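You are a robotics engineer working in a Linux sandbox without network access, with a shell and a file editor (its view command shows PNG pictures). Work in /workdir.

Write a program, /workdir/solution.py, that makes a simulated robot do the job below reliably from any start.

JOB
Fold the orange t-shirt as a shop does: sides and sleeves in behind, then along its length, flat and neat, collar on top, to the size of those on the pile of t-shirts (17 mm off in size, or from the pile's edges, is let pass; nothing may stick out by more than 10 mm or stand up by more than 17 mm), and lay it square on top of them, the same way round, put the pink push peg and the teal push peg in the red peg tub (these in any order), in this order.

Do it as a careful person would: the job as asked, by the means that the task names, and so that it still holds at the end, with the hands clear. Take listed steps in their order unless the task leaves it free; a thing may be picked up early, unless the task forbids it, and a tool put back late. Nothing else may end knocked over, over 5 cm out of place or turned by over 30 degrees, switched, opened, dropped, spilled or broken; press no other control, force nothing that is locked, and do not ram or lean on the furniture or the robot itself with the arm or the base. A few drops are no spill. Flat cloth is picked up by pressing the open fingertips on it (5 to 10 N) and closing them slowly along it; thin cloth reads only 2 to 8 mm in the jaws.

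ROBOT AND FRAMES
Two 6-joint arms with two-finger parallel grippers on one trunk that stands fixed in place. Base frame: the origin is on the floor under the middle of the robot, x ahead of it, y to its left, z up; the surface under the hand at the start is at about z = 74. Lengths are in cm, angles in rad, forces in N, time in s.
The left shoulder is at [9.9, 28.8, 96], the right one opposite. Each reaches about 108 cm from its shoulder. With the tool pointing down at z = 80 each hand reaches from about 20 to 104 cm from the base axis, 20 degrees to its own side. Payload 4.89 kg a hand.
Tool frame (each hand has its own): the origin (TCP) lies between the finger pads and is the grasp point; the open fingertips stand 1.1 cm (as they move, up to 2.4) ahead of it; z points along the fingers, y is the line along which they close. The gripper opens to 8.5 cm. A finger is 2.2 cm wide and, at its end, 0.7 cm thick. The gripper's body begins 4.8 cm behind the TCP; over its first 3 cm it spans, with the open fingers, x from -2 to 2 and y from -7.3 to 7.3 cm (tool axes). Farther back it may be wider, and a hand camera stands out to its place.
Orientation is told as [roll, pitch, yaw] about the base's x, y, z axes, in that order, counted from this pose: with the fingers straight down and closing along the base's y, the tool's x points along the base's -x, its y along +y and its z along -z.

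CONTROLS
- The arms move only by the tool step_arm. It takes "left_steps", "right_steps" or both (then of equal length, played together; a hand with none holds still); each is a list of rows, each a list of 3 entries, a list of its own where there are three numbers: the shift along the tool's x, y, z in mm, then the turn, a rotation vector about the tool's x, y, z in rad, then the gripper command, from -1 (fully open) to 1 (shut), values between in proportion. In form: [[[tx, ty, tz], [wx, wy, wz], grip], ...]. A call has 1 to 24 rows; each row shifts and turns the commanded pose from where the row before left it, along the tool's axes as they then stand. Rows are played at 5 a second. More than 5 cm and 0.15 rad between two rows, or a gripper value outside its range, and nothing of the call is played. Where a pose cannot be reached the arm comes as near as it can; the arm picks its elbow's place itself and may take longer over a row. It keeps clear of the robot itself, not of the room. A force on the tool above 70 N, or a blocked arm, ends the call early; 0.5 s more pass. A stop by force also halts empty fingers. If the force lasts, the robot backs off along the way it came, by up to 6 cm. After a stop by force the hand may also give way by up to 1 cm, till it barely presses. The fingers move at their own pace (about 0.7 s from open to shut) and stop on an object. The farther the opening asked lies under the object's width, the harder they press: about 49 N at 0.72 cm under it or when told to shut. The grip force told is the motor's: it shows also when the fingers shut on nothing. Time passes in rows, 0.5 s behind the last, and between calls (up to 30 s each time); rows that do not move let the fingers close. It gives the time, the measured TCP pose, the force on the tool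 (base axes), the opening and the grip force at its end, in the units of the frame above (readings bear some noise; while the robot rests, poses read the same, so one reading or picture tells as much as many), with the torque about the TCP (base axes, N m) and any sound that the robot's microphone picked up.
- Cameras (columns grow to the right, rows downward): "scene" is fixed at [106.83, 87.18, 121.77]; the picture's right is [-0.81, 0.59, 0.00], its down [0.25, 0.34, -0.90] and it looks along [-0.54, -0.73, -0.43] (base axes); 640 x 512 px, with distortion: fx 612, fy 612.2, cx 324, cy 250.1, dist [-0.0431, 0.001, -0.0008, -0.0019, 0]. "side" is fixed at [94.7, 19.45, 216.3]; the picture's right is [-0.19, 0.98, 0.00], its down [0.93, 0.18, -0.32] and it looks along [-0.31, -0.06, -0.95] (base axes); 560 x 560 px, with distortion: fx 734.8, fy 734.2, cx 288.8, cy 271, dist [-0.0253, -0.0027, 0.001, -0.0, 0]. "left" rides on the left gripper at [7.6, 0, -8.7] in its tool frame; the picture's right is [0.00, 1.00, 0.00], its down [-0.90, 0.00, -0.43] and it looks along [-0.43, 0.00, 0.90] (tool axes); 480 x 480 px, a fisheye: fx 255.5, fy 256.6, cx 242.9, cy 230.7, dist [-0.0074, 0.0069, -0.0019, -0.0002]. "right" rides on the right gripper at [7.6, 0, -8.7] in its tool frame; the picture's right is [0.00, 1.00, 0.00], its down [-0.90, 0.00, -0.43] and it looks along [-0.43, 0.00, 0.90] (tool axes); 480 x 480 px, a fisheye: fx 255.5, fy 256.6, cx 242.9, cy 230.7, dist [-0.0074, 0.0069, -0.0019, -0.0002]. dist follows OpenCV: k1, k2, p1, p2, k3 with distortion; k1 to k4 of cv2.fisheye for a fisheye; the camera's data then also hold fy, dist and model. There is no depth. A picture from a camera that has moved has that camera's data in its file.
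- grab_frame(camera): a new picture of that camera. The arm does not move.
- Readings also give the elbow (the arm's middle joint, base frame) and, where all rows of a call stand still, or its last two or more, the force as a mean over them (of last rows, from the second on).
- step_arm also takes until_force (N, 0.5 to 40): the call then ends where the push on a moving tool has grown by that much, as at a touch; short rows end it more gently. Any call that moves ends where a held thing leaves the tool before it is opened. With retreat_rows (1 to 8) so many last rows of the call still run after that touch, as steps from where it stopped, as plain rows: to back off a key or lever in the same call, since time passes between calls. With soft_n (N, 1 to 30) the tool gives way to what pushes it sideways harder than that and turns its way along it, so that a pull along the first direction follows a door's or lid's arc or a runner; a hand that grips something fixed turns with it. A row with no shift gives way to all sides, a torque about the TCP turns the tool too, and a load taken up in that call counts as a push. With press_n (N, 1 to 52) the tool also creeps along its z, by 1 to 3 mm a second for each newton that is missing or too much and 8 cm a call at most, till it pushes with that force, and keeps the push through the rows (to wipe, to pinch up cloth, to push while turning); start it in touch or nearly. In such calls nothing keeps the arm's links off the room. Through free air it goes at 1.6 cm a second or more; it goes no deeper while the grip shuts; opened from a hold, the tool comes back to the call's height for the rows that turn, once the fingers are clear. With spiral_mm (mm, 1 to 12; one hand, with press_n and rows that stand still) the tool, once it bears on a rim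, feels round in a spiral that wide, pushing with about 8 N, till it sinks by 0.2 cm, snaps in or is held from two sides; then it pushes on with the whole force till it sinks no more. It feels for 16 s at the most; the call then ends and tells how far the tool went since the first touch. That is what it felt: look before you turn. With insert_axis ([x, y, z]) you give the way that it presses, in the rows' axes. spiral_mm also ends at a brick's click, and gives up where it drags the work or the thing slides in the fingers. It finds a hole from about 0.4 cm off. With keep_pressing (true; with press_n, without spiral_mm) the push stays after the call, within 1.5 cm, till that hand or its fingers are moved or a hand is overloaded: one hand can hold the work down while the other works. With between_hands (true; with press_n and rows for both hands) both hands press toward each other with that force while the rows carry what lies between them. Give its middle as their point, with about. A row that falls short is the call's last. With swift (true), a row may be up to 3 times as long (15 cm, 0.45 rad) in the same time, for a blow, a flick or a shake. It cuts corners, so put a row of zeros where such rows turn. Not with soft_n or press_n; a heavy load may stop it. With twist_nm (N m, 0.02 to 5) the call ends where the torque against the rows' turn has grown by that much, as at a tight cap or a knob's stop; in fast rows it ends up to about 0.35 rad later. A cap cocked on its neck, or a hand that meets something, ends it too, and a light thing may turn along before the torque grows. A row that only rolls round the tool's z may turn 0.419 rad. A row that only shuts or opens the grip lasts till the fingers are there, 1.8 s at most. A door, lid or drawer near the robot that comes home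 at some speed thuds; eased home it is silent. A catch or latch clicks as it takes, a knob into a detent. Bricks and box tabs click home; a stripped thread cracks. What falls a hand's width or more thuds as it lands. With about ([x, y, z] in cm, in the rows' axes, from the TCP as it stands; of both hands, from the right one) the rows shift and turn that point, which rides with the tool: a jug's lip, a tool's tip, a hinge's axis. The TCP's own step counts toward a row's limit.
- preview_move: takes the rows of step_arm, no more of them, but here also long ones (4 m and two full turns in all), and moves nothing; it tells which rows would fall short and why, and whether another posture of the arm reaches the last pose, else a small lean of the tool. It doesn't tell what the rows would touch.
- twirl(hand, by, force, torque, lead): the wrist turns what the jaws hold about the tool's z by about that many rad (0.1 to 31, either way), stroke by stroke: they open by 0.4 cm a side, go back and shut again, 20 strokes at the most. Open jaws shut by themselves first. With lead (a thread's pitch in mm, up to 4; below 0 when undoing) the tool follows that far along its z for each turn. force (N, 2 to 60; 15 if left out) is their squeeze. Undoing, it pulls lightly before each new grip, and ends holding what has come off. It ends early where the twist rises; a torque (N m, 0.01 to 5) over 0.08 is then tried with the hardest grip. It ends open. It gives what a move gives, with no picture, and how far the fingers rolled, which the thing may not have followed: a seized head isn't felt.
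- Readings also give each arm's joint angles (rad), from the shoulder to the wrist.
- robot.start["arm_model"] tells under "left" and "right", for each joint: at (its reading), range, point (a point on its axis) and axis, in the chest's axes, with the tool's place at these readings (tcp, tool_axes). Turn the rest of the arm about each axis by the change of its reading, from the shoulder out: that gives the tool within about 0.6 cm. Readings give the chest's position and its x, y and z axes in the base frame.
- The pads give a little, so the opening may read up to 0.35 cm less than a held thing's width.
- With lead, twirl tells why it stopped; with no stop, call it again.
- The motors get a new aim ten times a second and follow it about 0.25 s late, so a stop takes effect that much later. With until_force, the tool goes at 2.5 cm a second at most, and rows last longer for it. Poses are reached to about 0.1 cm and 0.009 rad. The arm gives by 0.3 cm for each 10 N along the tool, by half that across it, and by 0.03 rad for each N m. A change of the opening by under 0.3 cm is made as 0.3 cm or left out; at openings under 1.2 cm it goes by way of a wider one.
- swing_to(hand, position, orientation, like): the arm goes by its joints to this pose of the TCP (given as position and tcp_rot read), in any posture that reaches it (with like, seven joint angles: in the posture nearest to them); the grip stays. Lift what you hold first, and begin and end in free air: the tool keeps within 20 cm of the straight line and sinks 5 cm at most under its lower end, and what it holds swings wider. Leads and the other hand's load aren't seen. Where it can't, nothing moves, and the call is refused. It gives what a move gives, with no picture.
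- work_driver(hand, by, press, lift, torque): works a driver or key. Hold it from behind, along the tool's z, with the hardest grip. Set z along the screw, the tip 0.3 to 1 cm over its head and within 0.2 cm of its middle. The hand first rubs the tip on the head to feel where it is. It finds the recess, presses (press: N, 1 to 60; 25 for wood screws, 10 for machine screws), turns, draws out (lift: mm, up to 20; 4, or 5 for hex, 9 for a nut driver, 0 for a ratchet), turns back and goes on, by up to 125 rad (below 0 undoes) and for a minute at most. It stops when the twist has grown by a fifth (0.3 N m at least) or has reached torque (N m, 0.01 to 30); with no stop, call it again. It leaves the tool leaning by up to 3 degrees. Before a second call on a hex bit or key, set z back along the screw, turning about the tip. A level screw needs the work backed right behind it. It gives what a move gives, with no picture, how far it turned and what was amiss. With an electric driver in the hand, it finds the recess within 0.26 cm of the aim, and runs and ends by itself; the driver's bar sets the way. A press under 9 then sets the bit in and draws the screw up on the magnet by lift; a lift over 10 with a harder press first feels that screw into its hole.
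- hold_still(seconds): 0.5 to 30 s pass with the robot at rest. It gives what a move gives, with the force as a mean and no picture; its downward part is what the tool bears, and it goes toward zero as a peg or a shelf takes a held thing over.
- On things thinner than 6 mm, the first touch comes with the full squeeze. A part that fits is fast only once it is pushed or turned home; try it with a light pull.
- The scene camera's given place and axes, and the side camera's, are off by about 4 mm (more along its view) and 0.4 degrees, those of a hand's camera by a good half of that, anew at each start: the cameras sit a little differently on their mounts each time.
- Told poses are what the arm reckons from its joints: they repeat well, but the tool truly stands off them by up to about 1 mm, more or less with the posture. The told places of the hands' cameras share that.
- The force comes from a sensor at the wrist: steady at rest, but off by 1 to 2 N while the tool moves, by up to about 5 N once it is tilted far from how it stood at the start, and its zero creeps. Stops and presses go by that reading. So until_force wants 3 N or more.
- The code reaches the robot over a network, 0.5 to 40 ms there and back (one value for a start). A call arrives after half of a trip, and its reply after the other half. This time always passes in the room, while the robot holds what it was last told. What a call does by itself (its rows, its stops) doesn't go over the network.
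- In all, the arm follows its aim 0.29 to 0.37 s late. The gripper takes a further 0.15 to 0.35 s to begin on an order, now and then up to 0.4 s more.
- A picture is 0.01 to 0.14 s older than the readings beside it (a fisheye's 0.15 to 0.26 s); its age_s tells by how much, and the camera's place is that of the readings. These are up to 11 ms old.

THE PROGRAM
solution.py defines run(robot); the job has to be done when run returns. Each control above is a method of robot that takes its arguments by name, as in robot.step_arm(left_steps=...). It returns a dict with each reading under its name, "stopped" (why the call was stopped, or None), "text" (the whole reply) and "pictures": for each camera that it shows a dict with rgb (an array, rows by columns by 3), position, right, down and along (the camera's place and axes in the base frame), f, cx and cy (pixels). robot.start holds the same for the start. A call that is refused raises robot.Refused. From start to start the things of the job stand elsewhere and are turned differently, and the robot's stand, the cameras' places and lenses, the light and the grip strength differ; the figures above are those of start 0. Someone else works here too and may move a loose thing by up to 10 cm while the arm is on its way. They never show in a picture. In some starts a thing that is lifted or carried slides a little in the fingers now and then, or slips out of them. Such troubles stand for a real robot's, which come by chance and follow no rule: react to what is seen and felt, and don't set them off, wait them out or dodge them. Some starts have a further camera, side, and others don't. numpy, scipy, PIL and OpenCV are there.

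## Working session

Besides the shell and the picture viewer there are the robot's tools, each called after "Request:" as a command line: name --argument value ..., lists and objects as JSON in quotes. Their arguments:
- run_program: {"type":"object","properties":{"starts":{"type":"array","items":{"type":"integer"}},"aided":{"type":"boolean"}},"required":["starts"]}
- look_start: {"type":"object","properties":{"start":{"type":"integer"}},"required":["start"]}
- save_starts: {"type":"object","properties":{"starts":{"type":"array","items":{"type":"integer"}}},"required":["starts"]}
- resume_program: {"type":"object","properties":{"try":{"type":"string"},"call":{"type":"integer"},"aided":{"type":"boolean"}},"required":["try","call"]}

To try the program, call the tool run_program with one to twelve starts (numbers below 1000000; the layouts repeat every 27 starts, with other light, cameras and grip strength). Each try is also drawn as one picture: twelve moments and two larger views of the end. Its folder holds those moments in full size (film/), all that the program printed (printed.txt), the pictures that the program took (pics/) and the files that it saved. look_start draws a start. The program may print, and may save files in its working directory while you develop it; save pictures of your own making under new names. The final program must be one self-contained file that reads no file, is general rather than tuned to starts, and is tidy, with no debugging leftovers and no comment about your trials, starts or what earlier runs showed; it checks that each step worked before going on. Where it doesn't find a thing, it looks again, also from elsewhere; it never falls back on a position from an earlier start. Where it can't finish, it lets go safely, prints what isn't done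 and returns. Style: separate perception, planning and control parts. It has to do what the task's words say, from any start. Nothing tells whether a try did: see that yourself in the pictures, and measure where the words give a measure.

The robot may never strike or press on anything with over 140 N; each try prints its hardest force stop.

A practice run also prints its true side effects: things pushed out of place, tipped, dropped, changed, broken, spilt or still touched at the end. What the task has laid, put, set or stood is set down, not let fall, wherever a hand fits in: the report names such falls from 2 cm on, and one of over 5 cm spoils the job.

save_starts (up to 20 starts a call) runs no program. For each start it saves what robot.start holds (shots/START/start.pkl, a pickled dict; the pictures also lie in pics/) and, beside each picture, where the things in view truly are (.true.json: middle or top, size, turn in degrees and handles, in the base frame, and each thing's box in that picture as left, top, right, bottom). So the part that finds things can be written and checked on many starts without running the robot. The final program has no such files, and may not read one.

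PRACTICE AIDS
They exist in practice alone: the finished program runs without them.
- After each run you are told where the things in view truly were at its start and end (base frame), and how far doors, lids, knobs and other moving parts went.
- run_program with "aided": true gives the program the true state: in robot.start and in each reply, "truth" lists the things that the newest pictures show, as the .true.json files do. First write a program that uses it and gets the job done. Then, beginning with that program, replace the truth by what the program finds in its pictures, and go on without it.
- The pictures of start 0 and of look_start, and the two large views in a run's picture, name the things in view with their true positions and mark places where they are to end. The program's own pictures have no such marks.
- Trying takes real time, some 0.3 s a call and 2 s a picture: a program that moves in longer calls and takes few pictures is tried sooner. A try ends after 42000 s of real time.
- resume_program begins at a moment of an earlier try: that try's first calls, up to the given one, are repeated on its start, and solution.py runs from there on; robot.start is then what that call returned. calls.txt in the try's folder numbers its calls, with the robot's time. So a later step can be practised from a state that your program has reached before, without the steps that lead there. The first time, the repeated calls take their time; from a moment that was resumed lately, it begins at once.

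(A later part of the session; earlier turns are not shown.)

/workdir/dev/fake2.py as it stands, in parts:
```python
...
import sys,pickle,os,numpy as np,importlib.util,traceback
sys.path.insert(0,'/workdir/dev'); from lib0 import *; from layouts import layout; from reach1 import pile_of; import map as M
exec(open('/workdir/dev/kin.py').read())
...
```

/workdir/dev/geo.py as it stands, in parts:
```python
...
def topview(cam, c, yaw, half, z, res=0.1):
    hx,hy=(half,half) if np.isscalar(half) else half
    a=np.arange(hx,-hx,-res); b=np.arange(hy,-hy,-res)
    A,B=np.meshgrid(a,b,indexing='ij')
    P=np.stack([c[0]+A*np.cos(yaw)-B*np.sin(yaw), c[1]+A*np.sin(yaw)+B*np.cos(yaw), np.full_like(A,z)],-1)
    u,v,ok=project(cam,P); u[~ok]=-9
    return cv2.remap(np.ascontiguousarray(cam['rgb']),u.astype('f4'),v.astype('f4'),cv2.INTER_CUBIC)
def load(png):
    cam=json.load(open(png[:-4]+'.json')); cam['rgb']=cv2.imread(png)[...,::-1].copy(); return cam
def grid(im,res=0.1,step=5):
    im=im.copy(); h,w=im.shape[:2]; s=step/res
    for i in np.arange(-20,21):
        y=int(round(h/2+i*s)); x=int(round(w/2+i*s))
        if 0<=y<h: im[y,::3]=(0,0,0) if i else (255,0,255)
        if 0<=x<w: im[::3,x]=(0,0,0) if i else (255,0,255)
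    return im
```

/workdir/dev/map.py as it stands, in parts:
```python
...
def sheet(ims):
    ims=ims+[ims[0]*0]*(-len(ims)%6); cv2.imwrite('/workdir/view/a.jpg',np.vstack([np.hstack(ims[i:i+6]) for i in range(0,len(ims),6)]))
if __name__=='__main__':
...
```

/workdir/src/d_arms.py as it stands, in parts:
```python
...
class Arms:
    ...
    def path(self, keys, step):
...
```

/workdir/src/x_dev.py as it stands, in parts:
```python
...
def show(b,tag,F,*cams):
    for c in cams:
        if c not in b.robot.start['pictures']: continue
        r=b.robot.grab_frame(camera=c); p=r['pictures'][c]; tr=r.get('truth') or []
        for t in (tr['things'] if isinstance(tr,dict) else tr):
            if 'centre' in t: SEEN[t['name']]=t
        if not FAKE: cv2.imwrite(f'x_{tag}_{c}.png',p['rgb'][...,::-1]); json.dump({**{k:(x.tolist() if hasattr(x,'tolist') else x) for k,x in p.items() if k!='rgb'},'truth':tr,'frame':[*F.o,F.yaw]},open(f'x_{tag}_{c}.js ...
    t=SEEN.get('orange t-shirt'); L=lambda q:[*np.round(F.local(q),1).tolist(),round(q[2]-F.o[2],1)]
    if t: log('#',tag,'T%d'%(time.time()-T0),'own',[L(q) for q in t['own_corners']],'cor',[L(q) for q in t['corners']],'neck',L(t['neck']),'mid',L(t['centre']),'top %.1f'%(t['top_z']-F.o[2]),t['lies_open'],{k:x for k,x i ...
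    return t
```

Request:
run_program --starts '[5,32,59,86,0,12,13,20,23,7,9,16]' --aided true

```text
start 5: the program ran to its end; ended at 135 s after 108 calls; force stops 0; side effects: none; picture: runs/013_start5/film.png
truly, at the start (base frame, cm): orange t-shirt middle [68.6, 5.1, 74.2], its own corners (two of the hem, then the upper outer ends) [[43.6, 18.8, 74.2], [47.7, -14.3, 74.2], [83.1, -18.6, 74.3], [76.9, 31.5, 74.3]], the middle of its top edge [88.7, 7.5, 74.2], 100% lying open; pink push peg middle [56.0, 49.1, 74.8], turned -80.0 degrees; red peg tub top [77.8, 42.5, 74.4], turned -104.0 degrees; teal push peg middle [64.8, -17.4, 74.8], turned -157.0 degrees; red peg tub middle [77.8, 42.5, 76.5], turned -104.0 degrees; folded blue t-shirt middle [65.6, -40.3, 79.2], turned -60.0 degrees; folded yellow t-shirt middle [65.8, -40.0, 77.1], turned -59.0 degrees
truly, at the end (base frame, cm): orange t-shirt middle [62.2, -50.2, 81.1], its own corners (two of the hem, then the upper outer ends) [[53.0, -43.7, 74.5], [73.7, -41.9, 80.7], [58.8, -43.3, 81.3], [67.4, -48.5, 82.5]], the middle of its top edge [70.1, -52.7, 79.6], 22% lying open; pink push peg middle [56.0, 49.1, 74.8], turned -80.0 degrees; red peg tub top [77.8, 42.5, 74.4], turned -104.0 degrees; teal push peg middle [64.8, -17.4, 74.8], turned -157.0 degrees; folded blue t-shirt middle [65.6, -40.3, 79.2], turned -60.0 degrees; folded yellow t-shirt middle [65.8, -40.0, 77.1], turned -59.0 degrees; folded green t-shirt middle [65.7, -40.9, 75.0], turned -62.0 degrees; red peg tub middle [77.8, 42.5, 76.5], turned -104.0 degrees

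start 32: the program ran to its end; ended at 144 s after 108 calls; force stops 0; side effects: none; picture: runs/013_start32/film.png
truly, at the start (base frame, cm): orange t-shirt middle [68.6, 5.1, 74.2], its own corners (two of the hem, then the upper outer ends) [[43.6, 18.8, 74.2], [47.6, -14.3, 74.2], [83.1, -18.6, 74.3], [76.9, 31.5, 74.3]], the middle of its top edge [88.7, 7.5, 74.2], 100% lying open; pink push peg middle [56.0, 49.1, 74.8], turned -80.0 degrees; red peg tub top [77.9, 42.5, 74.4], turned -104.0 degrees; teal push peg middle [64.8, -17.4, 74.8], turned -157.0 degrees; red peg tub middle [77.9, 42.5, 76.5], turned -104.0 degrees; folded blue t-shirt middle [65.6, -40.3, 79.2], turned -60.0 degrees; folded yellow t-shirt middle [65.8, -40.1, 77.1], turned -59.0 degrees; folded green t-shirt middle [65.6, -40.9, 75.0], turned -62.0 degrees
truly, at the end (base frame, cm): orange t-shirt middle [56.5, -35.9, 78.6], its own corners (two of the hem, then the upper outer ends) [[68.9, -35.7, 81.9], [73.6, -41.8, 82.3], [54.0, -29.9, 75.2], [46.5, -35.5, 74.6]], the middle of its top edge [47.0, -24.7, 74.2], 36% lying open; pink push peg middle [56.0, 49.1, 74.8], turned -80.0 degrees; red peg tub top [77.9, 42.5, 74.4], turned -104.0 degrees; teal push peg middle [64.8, -17.5, 74.8], turned -156.0 degrees; folded blue t-shirt middle [65.6, -40.3, 79.2], turned -60.0 degrees; folded yellow t-shirt middle [65.8, -40.1, 77.1], turned -59.0 degrees; folded green t-shirt middle [65.6, -40.9, 75.0], turned -62.0 degrees; red peg tub middle [77.9, 42.5, 76.5], turned -104.0 degrees

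start 59: the program ran to its end; ended at 141 s after 108 calls; force stops 0; side effects: none; picture: runs/013_start59/film.png
truly, at the start (base frame, cm): orange t-shirt middle [68.6, 5.1, 74.2], its own corners (two of the hem, then the upper outer ends) [[43.6, 18.8, 74.2], [47.6, -14.3, 74.2], [83.1, -18.6, 74.3], [76.9, 31.5, 74.3]], the middle of its top edge [88.7, 7.5, 74.2], 100% lying open; pink push peg middle [56.0, 49.1, 74.8], turned -80.0 degrees; red peg tub top [77.9, 42.5, 74.4], turned -104.0 degrees; teal push peg middle [64.8, -17.4, 74.8], turned -157.0 degrees; folded blue t-shirt middle [65.6, -40.3, 79.2], turned -60.0 degrees; folded yellow t-shirt middle [65.8, -40.1, 77.1], turned -59.0 degrees; folded green t-shirt middle [65.6, -40.9, 75.0], turned -62.0 degrees; red peg tub middle [77.9, 42.5, 76.5], turned -104.0 degrees
truly, at the end (base frame, cm): orange t-shirt middle [63.9, -44.6, 82.2], its own corners (two of the hem, then the upper outer ends) [[74.3, -35.7, 81.4], [68.6, -42.7, 80.8], [67.3, -51.2, 81.9], [69.2, -44.2, 82.5]], the middle of its top edge [71.0, -48.9, 75.6], 23% lying open; pink push peg middle [56.0, 49.1, 74.8], turned -80.0 degrees; red peg tub top [77.9, 42.5, 74.4], turned -104.0 degrees; teal push peg middle [64.8, -17.4, 74.8], turned -157.0 degrees; folded blue t-shirt middle [65.6, -40.3, 79.2], turned -60.0 degrees; folded yellow t-shirt middle [65.8, -40.1, 77.1], turned -59.0 degrees; folded green t-shirt middle [65.6, -40.9, 75.0], turned -62.0 degrees; red peg tub middle [77.9, 42.5, 76.5], turned -104.0 degrees

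start 86: the program ran to its end; ended at 142 s after 108 calls; force stops 0; side effects: none; picture: runs/013_start86/film.png
truly, at the start (base frame, cm): orange t-shirt middle [68.6, 5.1, 74.2], its own corners (two of the hem, then the upper outer ends) [[43.6, 18.8, 74.2], [47.6, -14.3, 74.2], [83.1, -18.6, 74.3], [76.9, 31.5, 74.3]], the middle of its top edge [88.7, 7.5, 74.2], 100% lying open; pink push peg middle [56.0, 49.1, 74.8], turned -80.0 degrees; red peg tub top [77.9, 42.5, 74.4], turned -104.0 degrees; teal push peg middle [64.8, -17.4, 74.8], turned -157.0 degrees; folded blue t-shirt middle [65.6, -40.3, 79.2], turned -60.0 degrees; folded yellow t-shirt middle [65.8, -40.1, 77.1], turned -59.0 degrees; folded green t-shirt middle [65.6, -40.9, 75.0], turned -62.0 degrees; red peg tub middle [77.9, 42.5, 76.5], turned -104.0 degrees
truly, at the end (base frame, cm): orange t-shirt middle [58.9, -35.8, 79.2], its own corners (two of the hem, then the upper outer ends) [[67.8, -36.1, 82.3], [75.9, -42.3, 83.7], [55.0, -29.8, 75.3], [48.3, -36.8, 75.0]], the middle of its top edge [49.5, -26.5, 74.2], 34% lying open; pink push peg middle [56.0, 49.1, 74.8], turned -80.0 degrees; red peg tub top [77.9, 42.5, 74.4], turned -104.0 degrees; teal push peg middle [64.8, -17.5, 74.8], turned -156.0 degrees; folded blue t-shirt middle [65.6, -40.3, 79.2], turned -60.0 degrees; folded yellow t-shirt middle [65.8, -40.1, 77.1], turned -59.0 degrees; folded green t-shirt middle [65.6, -40.9, 75.0], turned -62.0 degrees; red peg tub middle [77.9, 42.5, 76.5], turned -104.0 degrees

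start 0: the program ran to its end; ended at 134 s after 109 calls; force stops 0; side effects: none; picture: runs/013_start0/film.png
truly, at the start (base frame, cm): orange t-shirt middle [72.7, 5.3, 74.2], its own corners (two of the hem, then the upper outer ends) [[47.7, 19.0, 74.2], [51.7, -14.0, 74.2], [87.1, -18.4, 74.3], [81.1, 31.7, 74.3]], the middle of its top edge [92.8, 7.7, 74.2], 100% lying open; pink push peg middle [55.0, 38.9, 74.8], turned 28.0 degrees; red peg tub top [71.6, 47.3, 74.4], turned -126.0 degrees; teal push peg middle [51.9, -24.8, 74.8], turned -50.0 degrees; red peg tub middle [71.6, 47.3, 76.5], turned -126.0 degrees
truly, at the end (base frame, cm): orange t-shirt middle [67.1, -36.3, 79.9], its own corners (two of the hem, then the upper outer ends) [[68.4, -37.8, 83.2], [82.7, -37.5, 82.4], [68.9, -29.8, 75.6], [62.4, -34.5, 78.3]], the middle of its top edge [59.4, -26.2, 74.2], 30% lying open; pink push peg middle [55.0, 38.9, 74.8], turned 28.0 degrees; red peg tub top [71.6, 47.3, 74.4], turned -126.0 degrees; teal push peg middle [50.9, -25.8, 74.8], turned -68.0 degrees; folded blue t-shirt middle [73.6, -40.4, 79.2], turned -60.0 degrees; folded yellow t-shirt middle [73.7, -40.1, 77.1], turned -58.0 degrees; folded green t-shirt middle [73.6, -40.9, 75.0], turned -61.0 degrees; red peg tub middle [71.6, 47.3, 76.5], turned -126.0 degrees

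start 12: the program ran to its end; ended at 128 s after 108 calls; force stops 0; side effects: none; picture: runs/013_start12/film.png
truly, at the start (base frame, cm): orange t-shirt middle [72.5, 11.5, 74.2], its own corners (two of the hem, then the upper outer ends) [[48.1, 26.3, 74.2], [50.8, -6.9, 74.2], [86.0, -12.7, 74.3], [81.9, 37.6, 74.3]], the middle of its top edge [92.7, 13.2, 74.2], 100% lying open; pink push peg middle [60.1, 59.8, 74.8], turned -98.0 degrees; red peg tub top [57.1, 38.7, 74.4], turned -108.0 degrees; teal push peg middle [56.9, -21.2, 74.8], turned 24.0 degrees; red peg tub middle [57.1, 38.7, 76.5], turned -108.0 degrees
truly, at the end (base frame, cm): orange t-shirt middle [82.1, -20.8, 80.7], its own corners (two of the hem, then the upper outer ends) [[66.6, -11.4, 75.0], [72.6, -15.8, 74.6], [90.6, -18.8, 82.3], [82.8, -17.5, 74.1]], the middle of its top edge [83.1, -17.3, 83.2], 22% lying open; pink push peg middle [60.1, 59.8, 74.8], turned -98.0 degrees; red peg tub top [57.1, 38.7, 74.4], turned -108.0 degrees; teal push peg middle [56.9, -21.2, 74.8], turned 24.0 degrees; folded blue t-shirt middle [83.9, -28.7, 79.2], turned -81.0 degrees; folded yellow t-shirt middle [84.5, -27.6, 77.1], turned -80.0 degrees; folded green t-shirt middle [84.1, -28.3, 75.0], turned -82.0 degrees; red peg tub middle [57.1, 38.7, 76.5], turned -108.0 degrees

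start 13: the program ran to its end; ended at 137 s after 108 calls; force stops 0; side effects: none; picture: runs/013_start13/film.png
truly, at the start (base frame, cm): orange t-shirt middle [73.6, 0.1, 74.2], its own corners (two of the hem, then the upper outer ends) [[48.6, 13.8, 74.2], [52.6, -19.3, 74.2], [88.1, -23.6, 74.3], [81.9, 26.5, 74.3]], the middle of its top edge [93.7, 2.5, 74.2], 100% lying open; pink push peg middle [65.1, 23.0, 74.8], turned 18.0 degrees; red peg tub top [73.7, 40.9, 74.4], turned -101.0 degrees; teal push peg middle [58.5, -38.5, 74.8], turned 85.0 degrees; red peg tub middle [73.7, 40.9, 76.5], turned -101.0 degrees; folded blue t-shirt middle [76.8, -43.2, 79.2], turned -59.0 degrees; folded yellow t-shirt middle [76.9, -43.0, 77.1], turned -58.0 degrees
truly, at the end (base frame, cm): orange t-shirt middle [71.1, -39.9, 80.3], its own corners (two of the hem, then the upper outer ends) [[63.5, -25.6, 74.2], [68.7, -35.2, 74.1], [81.2, -47.1, 80.3], [71.7, -44.8, 83.5]], the middle of its top edge [84.3, -38.9, 80.4], 30% lying open; pink push peg middle [65.1, 23.0, 74.8], turned 18.0 degrees; red peg tub top [73.7, 40.9, 74.4], turned -101.0 degrees; teal push peg middle [58.5, -38.5, 74.8], turned 85.0 degrees; folded blue t-shirt middle [76.8, -43.2, 79.2], turned -59.0 degrees; folded yellow t-shirt middle [76.9, -43.0, 77.1], turned -58.0 degrees; folded green t-shirt middle [76.8, -43.8, 75.0], turned -61.0 degrees; red peg tub middle [73.7, 40.9, 76.5], turned -101.0 degrees

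start 20: the program ran to its end; ended at 131 s after 108 calls; force stops 0; side effects: none; picture: runs/013_start20/film.png
truly, at the start (base frame, cm): orange t-shirt middle [79.6, 4.4, 74.2], its own corners (two of the hem, then the upper outer ends) [[55.3, 19.3, 74.2], [57.8, -13.9, 74.2], [92.9, -19.9, 74.3], [89.2, 30.4, 74.3]], the middle of its top edge [99.8, 5.9, 74.2], 100% lying open; pink push peg middle [55.5, 46.5, 74.8], turned 155.0 degrees; red peg tub top [79.0, 42.2, 74.4], turned -111.0 degrees; teal push peg middle [48.1, -26.5, 74.8], turned -82.0 degrees; red peg tub middle [79.0, 42.2, 76.5], turned -111.0 degrees; folded blue t-shirt middle [70.1, -34.0, 79.2], turned -91.0 degrees; folded yellow t-shirt middle [70.7, -33.5, 77.1], turned -90.0 degrees; folded green t-shirt middle [70.1, -34.3, 75.0], turned -93.0 degrees
truly, at the end (base frame, cm): orange t-shirt middle [60.3, -30.6, 78.3], its own corners (two of the hem, then the upper outer ends) [[47.7, -8.3, 75.1], [72.6, -19.8, 74.2], [62.8, -38.5, 84.1], [46.3, -36.4, 74.3]], the middle of its top edge [67.8, -44.4, 78.0], 50% lying open; pink push peg middle [55.5, 46.5, 74.8], turned 155.0 degrees; red peg tub top [79.0, 42.2, 74.4], turned -111.0 degrees; teal push peg middle [48.1, -26.5, 74.8], turned -82.0 degrees; folded blue t-shirt middle [70.1, -34.0, 79.2], turned -91.0 degrees; folded yellow t-shirt middle [70.7, -33.5, 77.1], turned -90.0 degrees; folded green t-shirt middle [70.1, -34.3, 75.0], turned -93.0 degrees; red peg tub middle [79.0, 42.2, 76.5], turned -111.0 degrees

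start 23: the program ran to its end; ended at 130 s after 108 calls; force stops 0; side effects: none; picture: runs/013_start23/film.png
truly, at the start (base frame, cm): orange t-shirt middle [74.3, 12.0, 74.2], its own corners (two of the hem, then the upper outer ends) [[49.8, 26.6, 74.2], [52.7, -6.6, 74.2], [87.9, -12.1, 74.3], [83.5, 38.2, 74.3]], the middle of its top edge [94.5, 13.8, 74.2], 100% lying open; pink push peg middle [54.7, 45.2, 74.8], turned 177.0 degrees; red peg tub top [73.6, 48.6, 74.4], turned -53.0 degrees; teal push peg middle [61.0, -16.6, 74.8], turned -178.0 degrees; red peg tub middle [73.6, 48.6, 76.5], turned -53.0 degrees
truly, at the end (base frame, cm): orange t-shirt middle [70.0, 1.0, 74.7], its own corners (two of the hem, then the upper outer ends) [[91.1, 7.1, 76.2], [92.0, 2.3, 75.6], [57.6, 5.8, 74.5], [57.6, -3.7, 75.7]], the middle of its top edge [50.4, -1.6, 74.2], 52% lying open; pink push peg middle [54.7, 45.2, 74.8], turned 177.0 degrees; red peg tub top [73.6, 48.6, 74.4], turned -53.0 degrees; teal push peg middle [61.0, -16.6, 74.8], turned -178.0 degrees; folded blue t-shirt middle [78.6, -34.5, 79.2], turned -102.0 degrees; folded yellow t-shirt middle [79.1, -34.8, 77.1], turned -101.0 degrees; folded green t-shirt middle [78.4, -35.1, 75.0], turned -104.0 degrees; red peg tub middle [73.6, 48.6, 76.5], turned -53.0 degrees

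start 7: the program ran to its end; ended at 139 s after 107 calls; force stops 1, the hardest at 84 N; side effects: none; picture: runs/013_start7/film.png
truly, at the start (base frame, cm): orange t-shirt middle [72.5, -3.7, 74.2], its own corners (two of the hem, then the upper outer ends) [[46.7, 8.5, 74.2], [52.7, -24.3, 74.2], [88.3, -26.5, 74.3], [79.2, 23.2, 74.3]], the middle of its top edge [92.5, 0.0, 74.2], 100% lying open; pink push peg middle [50.5, 42.0, 74.8], turned 116.0 degrees; red peg tub top [56.1, 25.1, 74.4], turned -108.0 degrees; teal push peg middle [48.3, -32.7, 74.8], turned 98.0 degrees; red peg tub middle [56.1, 25.1, 76.5], turned -108.0 degrees; folded blue t-shirt middle [72.8, -46.8, 79.2], turned -70.0 degrees; folded yellow t-shirt middle [73.1, -46.4, 77.1], turned -69.0 degrees; folded green t-shirt middle [72.8, -46.9, 75.0], turned -71.0 degrees
truly, at the end (base frame, cm): orange t-shirt middle [77.0, -4.5, 76.0], its own corners (two of the hem, then the upper outer ends) [[87.9, -0.4, 75.4], [87.9, -8.7, 74.4], [76.2, 1.8, 78.9], [80.1, -8.6, 76.6]], the middle of its top edge [77.6, -12.8, 76.7], 28% lying open; pink push peg middle [50.5, 42.0, 74.8], turned 116.0 degrees; red peg tub top [56.6, 27.3, 74.4], turned -107.0 degrees; teal push peg middle [48.3, -32.7, 74.8], turned 98.0 degrees; red peg tub middle [56.6, 27.3, 76.5], turned -107.0 degrees; folded blue t-shirt middle [72.8, -46.8, 79.2], turned -70.0 degrees; folded yellow t-shirt middle [73.1, -46.4, 77.1], turned -69.0 degrees; folded green t-shirt middle [72.8, -46.9, 75.0], turned -71.0 degrees

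start 9: the program ran to its end; ended at 122 s after 107 calls; force stops 0; side effects: none; picture: runs/013_start9/film.png
truly, at the start (base frame, cm): orange t-shirt middle [81.4, -0.5, 74.2], its own corners (two of the hem, then the upper outer ends) [[55.9, 12.3, 74.2], [61.1, -20.6, 74.2], [96.7, -23.6, 74.3], [88.8, 26.2, 74.3]], the middle of its top edge [101.4, 2.7, 74.2], 100% lying open; pink push peg middle [62.9, 42.0, 74.8], turned 11.0 degrees; red peg tub top [78.0, 37.9, 74.4], turned -97.0 degrees; teal push peg middle [67.1, -23.3, 74.8], turned 24.0 degrees; red peg tub middle [78.0, 37.9, 76.5], turned -97.0 degrees
truly, at the end (base frame, cm): orange t-shirt middle [80.5, 0.2, 76.0], its own corners (two of the hem, then the upper outer ends) [[81.9, -11.8, 74.2], [92.0, -5.5, 74.3], [82.2, -2.9, 74.7], [81.7, -2.4, 78.2]], the middle of its top edge [91.7, 1.7, 74.2], 27% lying open; pink push peg middle [62.9, 42.0, 74.8], turned 11.0 degrees; red peg tub top [78.0, 37.9, 74.4], turned -97.0 degrees; teal push peg middle [67.1, -23.3, 74.8], turned 24.0 degrees; folded yellow t-shirt middle [79.0, -45.7, 77.1], turned -81.0 degrees; folded blue t-shirt middle [78.4, -46.8, 79.2], turned -82.0 degrees; folded green t-shirt middle [78.6, -46.5, 75.0], turned -83.0 degrees; red peg tub middle [78.0, 37.9, 76.5], turned -97.0 degrees

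start 16: the program ran to its end; ended at 122 s after 107 calls; force stops 0; side effects: none; picture: runs/013_start16/film.png
truly, at the start (base frame, cm): orange t-shirt middle [79.8, 11.9, 74.2], its own corners (two of the hem, then the upper outer ends) [[55.0, 26.1, 74.2], [58.5, -7.0, 74.2], [93.8, -11.9, 74.3], [88.6, 38.2, 74.3]], the middle of its top edge [100.0, 14.1, 74.2], 100% lying open; pink push peg middle [63.7, 55.8, 74.8], turned -126.0 degrees; red peg tub top [80.5, 47.1, 74.4], turned -121.0 degrees; teal push peg middle [68.4, -16.8, 74.8], turned -146.0 degrees; folded blue t-shirt middle [79.4, -33.8, 79.2], turned -108.0 degrees; folded yellow t-shirt middle [79.9, -33.7, 77.1], turned -107.0 degrees; folded green t-shirt middle [79.2, -34.0, 75.0], turned -109.0 degrees
truly, at the end (base frame, cm): orange t-shirt middle [78.4, 2.8, 76.3], its own corners (two of the hem, then the upper outer ends) [[74.5, 6.2, 80.1], [91.3, 1.6, 75.2], [75.6, 6.8, 76.5], [82.6, -0.5, 76.7]], the middle of its top edge [81.4, -3.3, 77.6], 20% lying open; pink push peg middle [63.7, 55.8, 74.8], turned -126.0 degrees; red peg tub top [80.5, 47.1, 74.4], turned -121.0 degrees; teal push peg middle [68.4, -16.8, 74.8], turned -146.0 degrees; folded blue t-shirt middle [79.4, -33.8, 79.2], turned -108.0 degrees; folded yellow t-shirt middle [79.9, -33.7, 77.1], turned -107.0 degrees; folded green t-shirt middle [79.2, -34.0, 75.0], turned -109.0 degrees; red peg tub middle [80.5, 47.1, 76.5], turned -121.0 degrees
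```

```bash
cd /workdir; cat > dev/tv.py <<'E'
import sys,glob,numpy as np,cv2,json
sys.path.insert(0,'/workdir/dev'); from geo import *
# tv.py run cols half u0 z TAG_cam[,TAG_cam..] [starts]  : top views in the frame saved with the picture
run=sys.argv[1]; cols=int(sys.argv[2]); half,u0,z=map(float,sys.argv[3:6]); S=1560//cols; res=half*2/S; ims=[]
dirs=[f'/workdir/runs/{run}_start{s}' for s in sys.argv[7:]] or sorted(glob.glob(f'/workdir/runs/{run}_*'),key=lambda d:int(d.split('start')[1]))
for d in dirs:
  for n in sys.argv[6].split(','):
    try: cam=load(f'{d}/x_{n}.png')
    except Exception: ims.append(np.zeros((S,S,3),'u1')); continue
    x,y,z0,yaw=cam['frame']; c=(x+u0*np.cos(yaw),y+u0*np.sin(yaw))
    t=grid(topview(cam,c,yaw,half,z0+z,res),res); cv2.putText(t,d.split('start')[1]+' '+n,(3,14),0,.5,(0,0,255),1); ims.append(t[:S,:S])
while len(ims)%cols: ims.append(ims[0]*0)
cv2.imwrite('/workdir/view/a.jpg',np.vstack([np.hstack(ims[i:i+cols]) for i in range(0,len(ims),cols)])[...,::-1],[1,88])
E
python3 dev/tv.py 013 4 28 22 0.5 A4_side; grep -h '^# [A-Z]4' runs/013_start5/log.txt | cut -c1-330
```

```text
# A4 T1440 own [[-0.1, -2.9, np.float64(1.3)], [-0.2, 13.4, np.float64(0.2)], [34.0, 24.2, np.float64(0.4)], [34.2, 5.9, np.float64(0.7)]] cor [[0.1, -9.9, np.float64(1.7)], [42.7, -8.5, np.float64(0.6)], [34.0, 24.2, np.float64(0.4)], [-0.4, 14.5, np.float64(0.4)]] neck [42.8, -0.5, np.float64(0.2)] mid [22.8, 2.4, np.float64(0
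# B4 T2168 own [[-0.9, 1.3, np.float64(1.3)], [0.8, 9.5, np.float64(2.0)], [36.0, -1.3, np.float64(2.0)], [33.6, 8.0, np.float64(0.7)]] cor [[-1.2, -5.6, np.float64(1.6)], [41.2, -7.0, np.float64(0.5)], [42.0, 9.0, np.float64(0.3)], [2.2, 12.3, np.float64(1.2)]] neck [41.9, 1.1, np.float64(0.2)] mid [22.2, 1.7, np.float64(0.8)] 
# C4 T3459 own [[36.6, -1.7, np.float64(4.3)], [36.7, 6.1, np.float64(3.2)], [34.3, -3.3, np.float64(1.2)], [31.5, 5.9, np.float64(0.6)]] cor [[21.2, -9.4, np.float64(1.4)], [39.6, -8.7, np.float64(0.5)], [40.0, 7.3, np.float64(0.3)], [20.8, 7.5, np.float64(2.6)]] neck [40.0, -0.6, np.float64(0.2)] mid [29.7, -0.8, np.float64(1.
# T4 T4560 own [[-1.2, 3.4, np.float64(-5.7)], [17.7, -5.4, np.float64(0.5)], [4.1, 0.8, np.float64(1.1)], [8.9, -8.0, np.float64(2.3)]] cor [[18.5, -8.4, np.float64(0.8)], [12.8, -1.1, np.float64(0.3)], [-6.9, -0.6, np.float64(0.9)], [2.5, -15.9, np.float64(-3.0)]] neck [9.1, -13.0, np.float64(-0.6)] mid [3.6, -6.9, np.float64(
```

View /workdir/view/a.jpg

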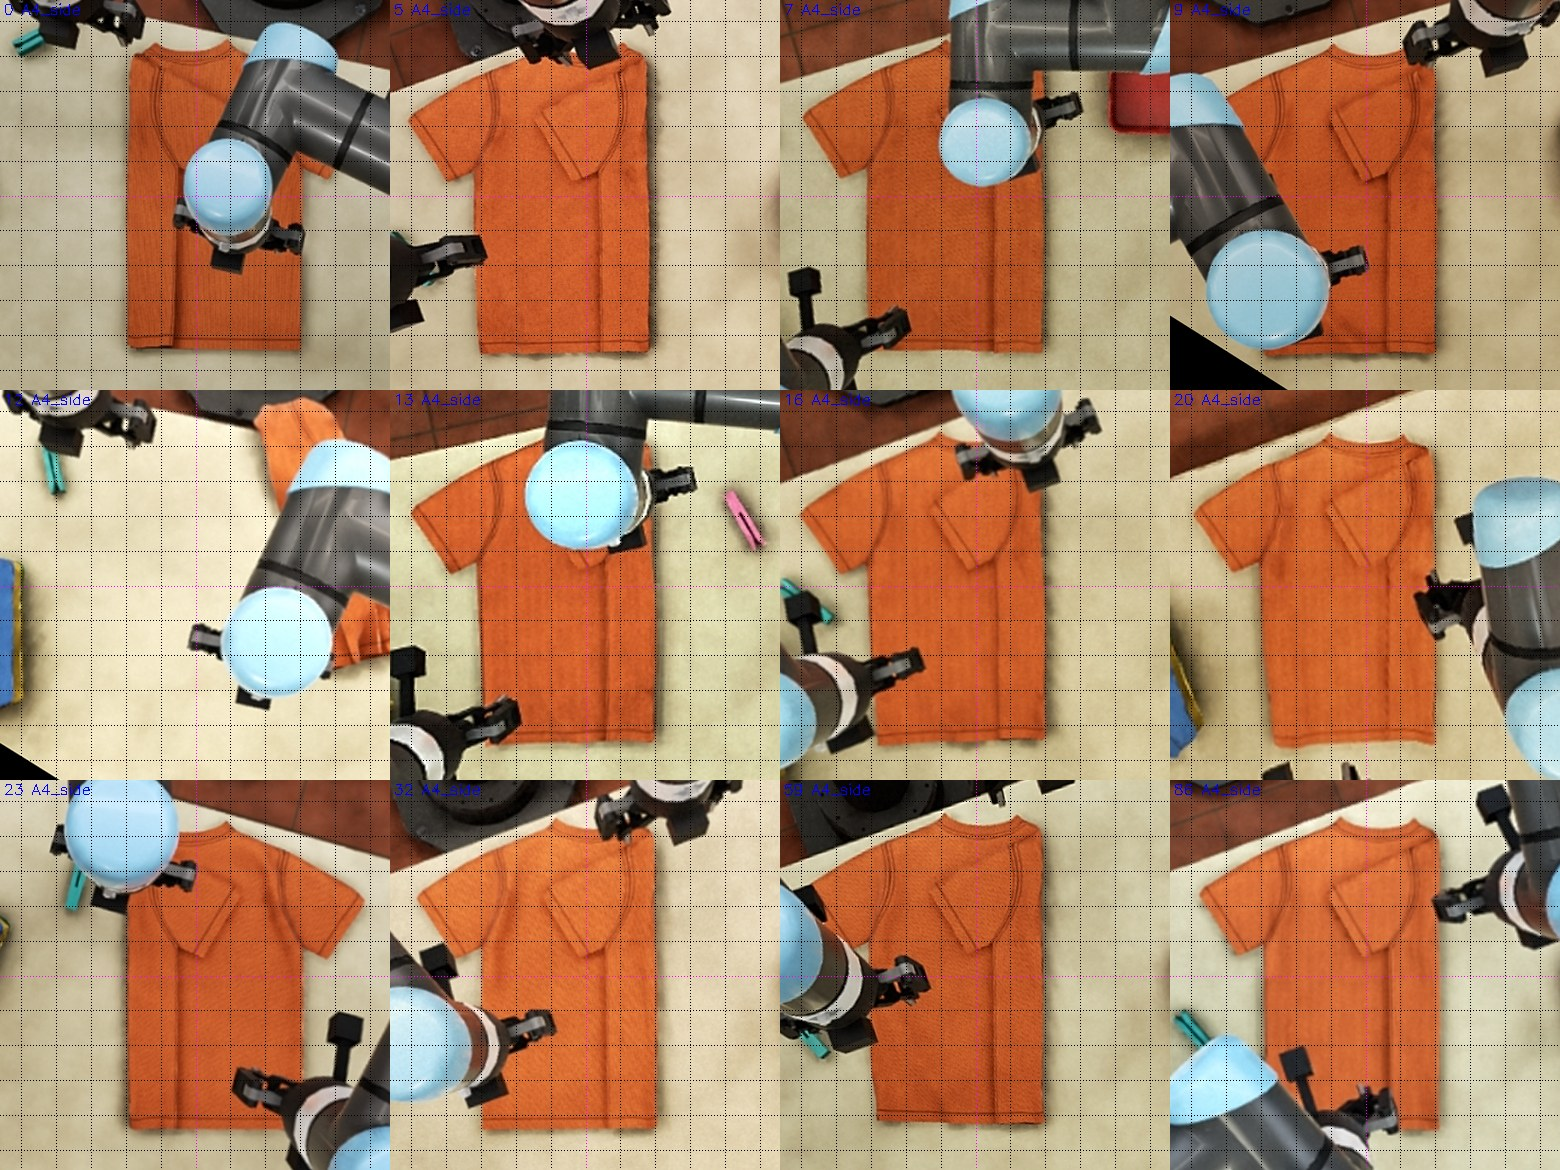

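```bash
cd /workdir; sed -i 's/round(q\[2\]-F.o\[2\],1)/round(float(q[2]-F.o[2]),1)/' src/x_dev.py; sed -i 's/np.float64(\([^)]*\))/\1/g' runs/013*/log.txt; python3 dev/tv.py 013 4 26 22 1 B4_left; cp view/a.jpg view/b.jpg;  python3 dev/tv.py 013 4 26 22 1 B4_side; cut -c1-220 runs/013_start12/log.txt | head -30
```

```text
12 {'uf': 41.2} {'over': 0.8} {'spread': 7.6, 'short': 2} {'spread': 7.6, 'back': 2.2, 'jaws': 4}
 t=2.3  | l [67.9, 31.97, 108.43] [0.002, 0.002, 0.0] F[0.0, 1.0, -0.8] w8.53 g0 | r [69.95, -38.01, 108.43] [0.004, 0.0, -0.002] F[0.3, 0.3, 0.2] w8.53 g0
# S0 T13 own [[-0.0, 16.7, 0.2], [-0.0, -16.7, 0.2], [34.6, -25.3, 0.3], [34.6, 25.2, 0.3]] cor [[34.6, -25.3, 0.3], [34.6, 25.2, 0.3], [-0.0, 16.7, 0.2], [-0.0, -16.7, 0.2]] neck [43.4, -0.0, 0.2] mid [23.1, -0.1, 0.2] 
 t=5.1  | l [84.56, 22.64, 104.35] [0.0, 0.002, 0.0] F[-0.7, 0.4, -0.4] w8.53 g0 | r [60.18, 0.52, 104.2] [-0.005, -0.002, -0.001] F[0.5, -0.5, 0.3] w8.53 g0
# S1 T25 own [[-0.0, 16.7, 0.2], [-0.0, -16.7, 0.2], [34.6, -25.3, 0.3], [34.6, 25.2, 0.3]] cor [[34.6, -25.3, 0.3], [34.6, 25.2, 0.3], [-0.0, 16.7, 0.2], [-0.0, -16.7, 0.2]] neck [43.4, -0.0, 0.2] mid [23.1, -0.1, 0.2] 
option 8 ['flip_movesthe arms would meet -1.4 11', 'flip_movesthe arms would meet 0.5 11', 'flip_movesthe arms would meet -0.6 11']
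plan right -1 [91.46015633  6.93735072 74.        ] 192.0
-- A {'right': ([0.25, 0.03, -0.0], 3.25), 'left': ([0.0, 0.0, 0.0], 0.08)} {'right': ([0.04, 0.52, 0.0], 0.21), 'left': ([0.39, 0.24, 0.0], -2.93)}
 t=12.8  | l [84.63, 22.64, 104.39] [0.0, 0.0, 0.0] F[0.1, 0.2, -0.1] w8.53 g0 | r [89.37, 3.32, 89.03] [-0.052, 0.281, 3.115] F[-0.1, 0.3, -0.2] w3.31 g0
 t=15.8  | l [52.32, 0.28, 87.98] [-0.002, -0.004, 0.078] F[0.1, 0.5, -0.6] w3.19 g0 | r [90.56, 3.43, 88.42] [-0.021, 0.295, -3.033] F[0.4, 0.3, -0.4] w3.31 g0
# A0 T65 own [[38.4, -28.0, 0.2], [42.6, 5.1, 0.2], [9.4, 18.1, 0.3], [3.0, -32.0, 0.3]] cor [[9.4, 18.1, 0.3], [3.0, -32.0, 0.3], [38.4, -28.0, 0.2], [42.6, 5.1, 0.2]] neck [-2.5, -5.9, 0.2] mid [17.6, -8.4, 0.2] top 0.
 t=17.1  | l [52.23, 0.29, 77.02] [-0.003, 0.0, 0.079] F[0.3, 0.4, 0.5] w3.19 g0 | r [90.67, 3.46, 77.2] [0.0, 0.248, -3.028] F[0.5, 0.2, -0.2] w3.31 g0
 t=19.4  | l [52.23, 0.29, 76.55] [-0.003, -0.002, 0.079] F[-1.7, 1.0, 7.7] w3.19 g0 | r [90.88, 3.42, 76.77] [0.0, 0.25, -3.028] F[-0.1, 0.2, 6.1] w3.25 g0
 t=27.2  | l [52.26, 0.29, 76.64] [-0.005, 0.0, 0.079] F[1.1, 0.4, 6.5] w0.49 g6 | r [90.94, 3.46, 76.84] [-0.003, 0.255, -3.03] F[-1.0, -0.3, 7.7] w0.43 g11
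# A1 T686 own [[38.5, -26.4, 0.2], [42.4, 3.7, 0.3], [8.5, 16.8, 0.3], [3.0, -30.5, 0.2]] cor [[8.5, 16.8, 0.3], [3.0, -30.5, 0.2], [38.5, -26.4, 0.2], [42.4, 3.7, 0.3]] neck [-2.5, -4.4, 0.2] mid [17.4, -7.7, 0.3] top 2
 t=32.8  | l [55.56, 35.45, 111.49] [0.0, 0.004, -1.185] F[-0.1, -0.2, -1.0] w0.43 g4 | r [70.52, -0.36, 111.42] [-0.005, -0.136, 1.951] F[0.7, -0.1, -0.4] w0.35 g8
 t=36.0  | l [80.83, 41.29, 111.5] [-0.01, 0.002, -2.679] F[0.1, -0.2, -0.7] w0.32 g43 | r [45.49, 24.04, 111.65] [-0.005, -0.293, 0.457] F[0.6, 0.4, -1.4] w0.35 g7
# A2 T1070 own [[1.3, -35.7, 10.1], [1.7, -37.9, 29.5], [35.6, -29.6, 21.1], [33.8, -26.1, 2.4]] cor [[1.3, -35.6, 11.3], [1.8, -38.1, 30.7], [44.4, -26.1, 21.8], [42.7, -24.3, 32.5]] neck [42.6, -26.0, 27.0] mid [23.7, 
 t=37.1  | l [80.9, 41.23, 111.46] [-0.009, 0.002, -2.677] F[-1.1, -0.1, -0.6] w0.32 g43 | r [45.49, 23.35, 110.72] [0.003, -0.297, 0.431] F[0.8, 0.7, -1.0] w0.35 g7
 t=38.3  | l [81.29, 37.23, 107.98] [-0.003, 0.124, -2.676] F[0.3, 0.2, -0.9] w0.32 g43 | r [47.78, 19.09, 107.96] [0.114, -0.281, 0.421] F[0.5, 0.9, -0.9] w0.35 g7
# A3 T1255 own [[0.2, -30.3, 6.9], [1.4, -34.3, 26.2], [35.6, -25.0, 17.4], [32.6, -23.9, 0.1]] cor [[0.2, -30.3, 6.9], [1.5, -34.4, 27.4], [43.5, -21.5, 18.3], [41.9, -19.3, 28.8]] neck [41.7, -21.0, 23.4] mid [23.0, -2
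 t=43.6  | l [90.76, -4.0, 85.76] [-0.119, 0.48, -2.955] F[1.0, 1.2, -1.0] w2.23 g0 | r [53.16, -12.91, 85.5] [0.505, -0.142, 0.176] F[0.4, 0.6, -0.5] w2.15 g0
 t=48.6  | l [78.09, 12.43, 102.35] [-0.001, -0.005, -0.005] F[-0.2, 0.1, -0.6] w8.53 g0 | r [58.36, -10.24, 102.35] [0.0, -0.002, -0.005] F[0.0, -0.3, -0.2] w8.53 g0
# A4 T1404 own [[11.9, -26.6, 0.2], [12.7, -26.4, 2.6], [43.6, -18.0, -1.2], [37.1, -21.9, 0.1]] cor [[9.8, -19.2, 0.5], [12.4, -29.0, 0.2], [48.2, -18.5, -0.6], [46.3, -8.6, -1.7]] neck [49.1, -14.2, -0.9] mid [32.1, -1
-- B {'left': ([0.0, 0.0, 0.0], 0.21), 'right': ([0.0, -0.0, 0.0], -0.25)} {'left': ([0.06, 0.43, 0.0], 0.21), 'right': ([-0.1, 0.49, 0.0], 0.67)}
 t=52.0  | l [86.29, 20.36, 88.04] [-0.002, 0.005, 0.213] F[0.2, 0.4, -0.2] w2.61 g0 | r [54.52, 21.32, 88.09] [0.002, 0.0, -0.244] F[0.1, -0.3, 0.1] w2.55 g0
# B0 T1419 own [[11.9, -26.6, 0.2], [12.7, -26.4, 2.6], [43.6, -18.0, -1.2], [37.1, -21.9, 0.1]] cor [[9.8, -19.2, 0.5], [12.4, -29.0, 0.2], [48.2, -18.5, -0.6], [46.3, -8.6, -1.7]] neck [49.1, -14.2, -0.9] mid [32.1, -1
 t=54.2  | l [86.34, 20.66, 76.97] [-0.004, -0.004, 0.213] F[-0.1, -0.6, -0.8] w2.61 g0 | r [54.62, 21.49, 77.31] [-0.007, -0.004, -0.253] F[-0.8, -0.8, 7.3] w2.61 g1
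 t=55.8  | l [86.36, 20.69, 76.38] [-0.002, -0.002, 0.213] F[-2.1, 0.7, 7.4] w2.61 g1 | r [54.61, 21.49, 77.32] [-0.007, -0.004, -0.253] F[-0.5, -0.4, 7.0] w2.61 g1
 t=59.6  | l [86.36, 20.64, 76.39] [0.0, 0.0, 0.206] F[-0.5, 0.5, 6.6] w0.00 g34 | r [54.63, 21.45, 77.34] [-0.003, 0.0, -0.256] F[-0.5, -1.2, 7.4] w0.23 g43
```

View /workdir/view/a.jpg

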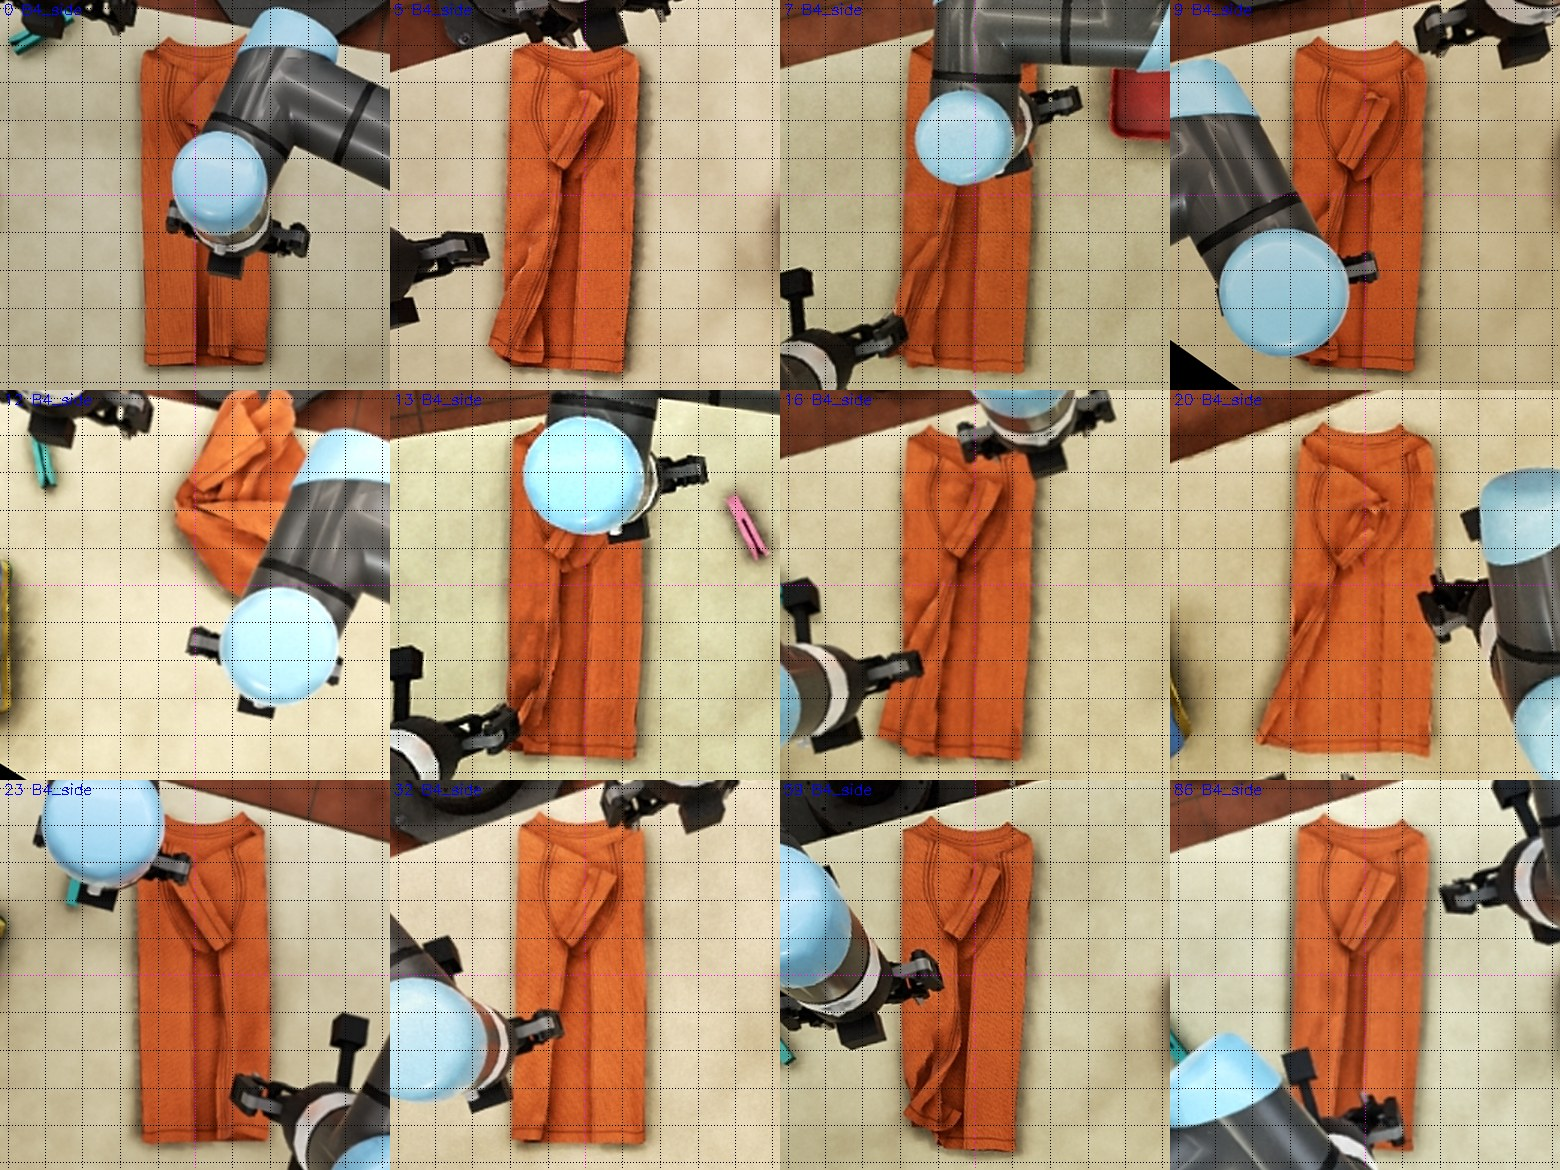

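```bash
cd /workdir; python3 dev/tv.py 013 4 17 32 1.5 C4_side; sed -n 18,32p runs/013_start12/calls.txt | cut -c1-300; ls runs/013_start12 | head -20; grep -A12 '^-- C' runs/013_start23/log.txt | cut -c1-200
```

```text
18 36.0 s step_arm
19 36.0 s grab_frame
20 36.1 s grab_frame
21 36.1 s grab_frame
22 36.2 s grab_frame
23 37.1 s step_arm
24 38.3 s step_arm
25 38.3 s grab_frame
26 38.4 s grab_frame
27 38.4 s grab_frame
28 38.5 s grab_frame
29 43.6 s step_arm
30 48.6 s step_arm
31 48.7 s grab_frame
32 48.7 s grab_frame
calls.txt
film
film.png
log.txt
pics
printed.txt
solution.py
x_A0_left.json
x_A0_left.png
x_A0_right.json
x_A0_right.png
x_A1_left.json
x_A1_left.png
x_A1_right.json
x_A1_right.png
x_A2_left.json
x_A2_left.png
x_A2_right.json
x_A2_right.png
x_A2_scene.json
-- C {'left': ([0.07, -0.27, 0.0], -1.3), 'right': ([-0.02, 0.5, 0.0], 1.61)} {'left': ([0.56, -0.14, 0.0], -1.3), 'right': ([0.41, 0.4, 0.0], 1.84)}
 t=81.3  | l [86.86, 15.8, 89.06] [0.002, -0.276, -1.307] F[1.0, -0.4, 0.4] w2.75 g0 | r [90.61, 0.41, 89.33] [-0.054, -0.524, 1.623] F[-1.7, -0.1, -0.5] w2.75 g0
# C0 T2853 own [[0.5, -2.5, 2.0], [-0.1, 1.5, 1.7], [34.3, -6.4, 0.5], [35.9, 2.6, 1.7]] cor [[-0.2, 8.4, 0.9], [0.2, -8.4, 1.2], [42.0, -7.2, 1.4], [40.9, 8.6, 2.1]] neck [42.4, 0.0, 0.2] mid [22.6, 
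 t=82.8  | l [86.83, 15.87, 77.64] [-0.002, -0.281, -1.307] F[0.9, -0.7, 0.1] w2.75 g0 | r [90.76, 0.48, 77.7] [-0.002, -0.506, 1.62] F[-0.9, -0.3, -1.4] w2.75 g0
 t=84.4  | l [86.94, 15.55, 76.89] [0.003, -0.283, -1.309] F[0.3, 0.6, 7.0] w2.75 g1 | r [90.73, 1.09, 76.97] [-0.003, -0.506, 1.622] F[-1.5, -2.6, 5.8] w2.75 g0
 t=91.8  | l [86.94, 15.49, 76.91] [0.004, -0.284, -1.307] F[0.2, 0.6, 6.8] w0.21 g44 | r [90.69, 1.15, 76.98] [-0.005, -0.506, 1.622] F[-3.8, 0.1, 8.0] w0.40 g6
# C1 T3263 own [[-0.2, -3.6, 2.8], [-1.0, 1.6, 1.8], [33.1, -6.1, 0.5], [34.5, 2.9, 1.7]] cor [[0.5, 7.8, 0.5], [0.9, -8.0, 0.1], [43.0, -4.7, 0.2], [39.5, 9.0, 2.1]] neck [41.2, 0.3, 0.2] mid [21.4, 
 t=94.8  | l [68.35, 10.69, 91.36] [0.325, -0.274, -1.342] F[2.1, 0.6, -0.1] w0.21 g44 | r [72.37, -3.81, 91.27] [-0.327, -0.276, 1.876] F[-1.3, 0.9, -0.2] w0.17 g44
# C2 T3464 own [[20.2, -3.0, 17.7], [18.2, 1.4, 15.6], [33.1, -6.1, 0.5], [34.5, 2.9, 1.7]] cor [[17.0, 8.8, 2.5], [17.0, -8.8, 2.5], [43.0, -4.7, 0.2], [39.5, 9.0, 2.1]] neck [41.2, 0.3, 0.2] mid [25
 t=98.2  | l [51.59, 6.32, 77.77] [0.519, -0.271, -1.379] F[2.5, 0.9, 1.1] w0.21 g44 | r [55.62, -8.6, 77.81] [-0.518, -0.269, 1.914] F[-1.3, 2.0, 1.4] w0.17 g44
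# C3 T3649 own [[38.6, -3.0, 4.3], [38.0, 1.9, 3.8], [33.1, -6.1, 0.5], [34.5, 3.2, 1.0]] cor [[21.1, 8.9, 2.0], [21.3, -8.7, 1.7], [40.9, -7.3, 0.7], [39.4, 9.2, 1.9]] neck [41.2, 0.3, 0.2] mid [30.4
 t=100.1  | l [49.16, 5.56, 85.95] [0.51, -0.267, -1.377] F[1.8, 0.7, 0.2] w2.39 g0 | r [53.12, -9.17, 85.96] [-0.508, -0.267, 1.901] F[-1.4, 0.8, -0.3] w2.35 g0
 t=102.4  | l [55.97, 12.04, 98.48] [0.0, -0.097, -1.304] F[-0.4, 0.3, 0.2] w8.53 g0 | r [62.35, -11.46, 98.58] [-0.003, -0.101, 1.838] F[-0.5, -0.1, -0.1] w8.53 g0
```

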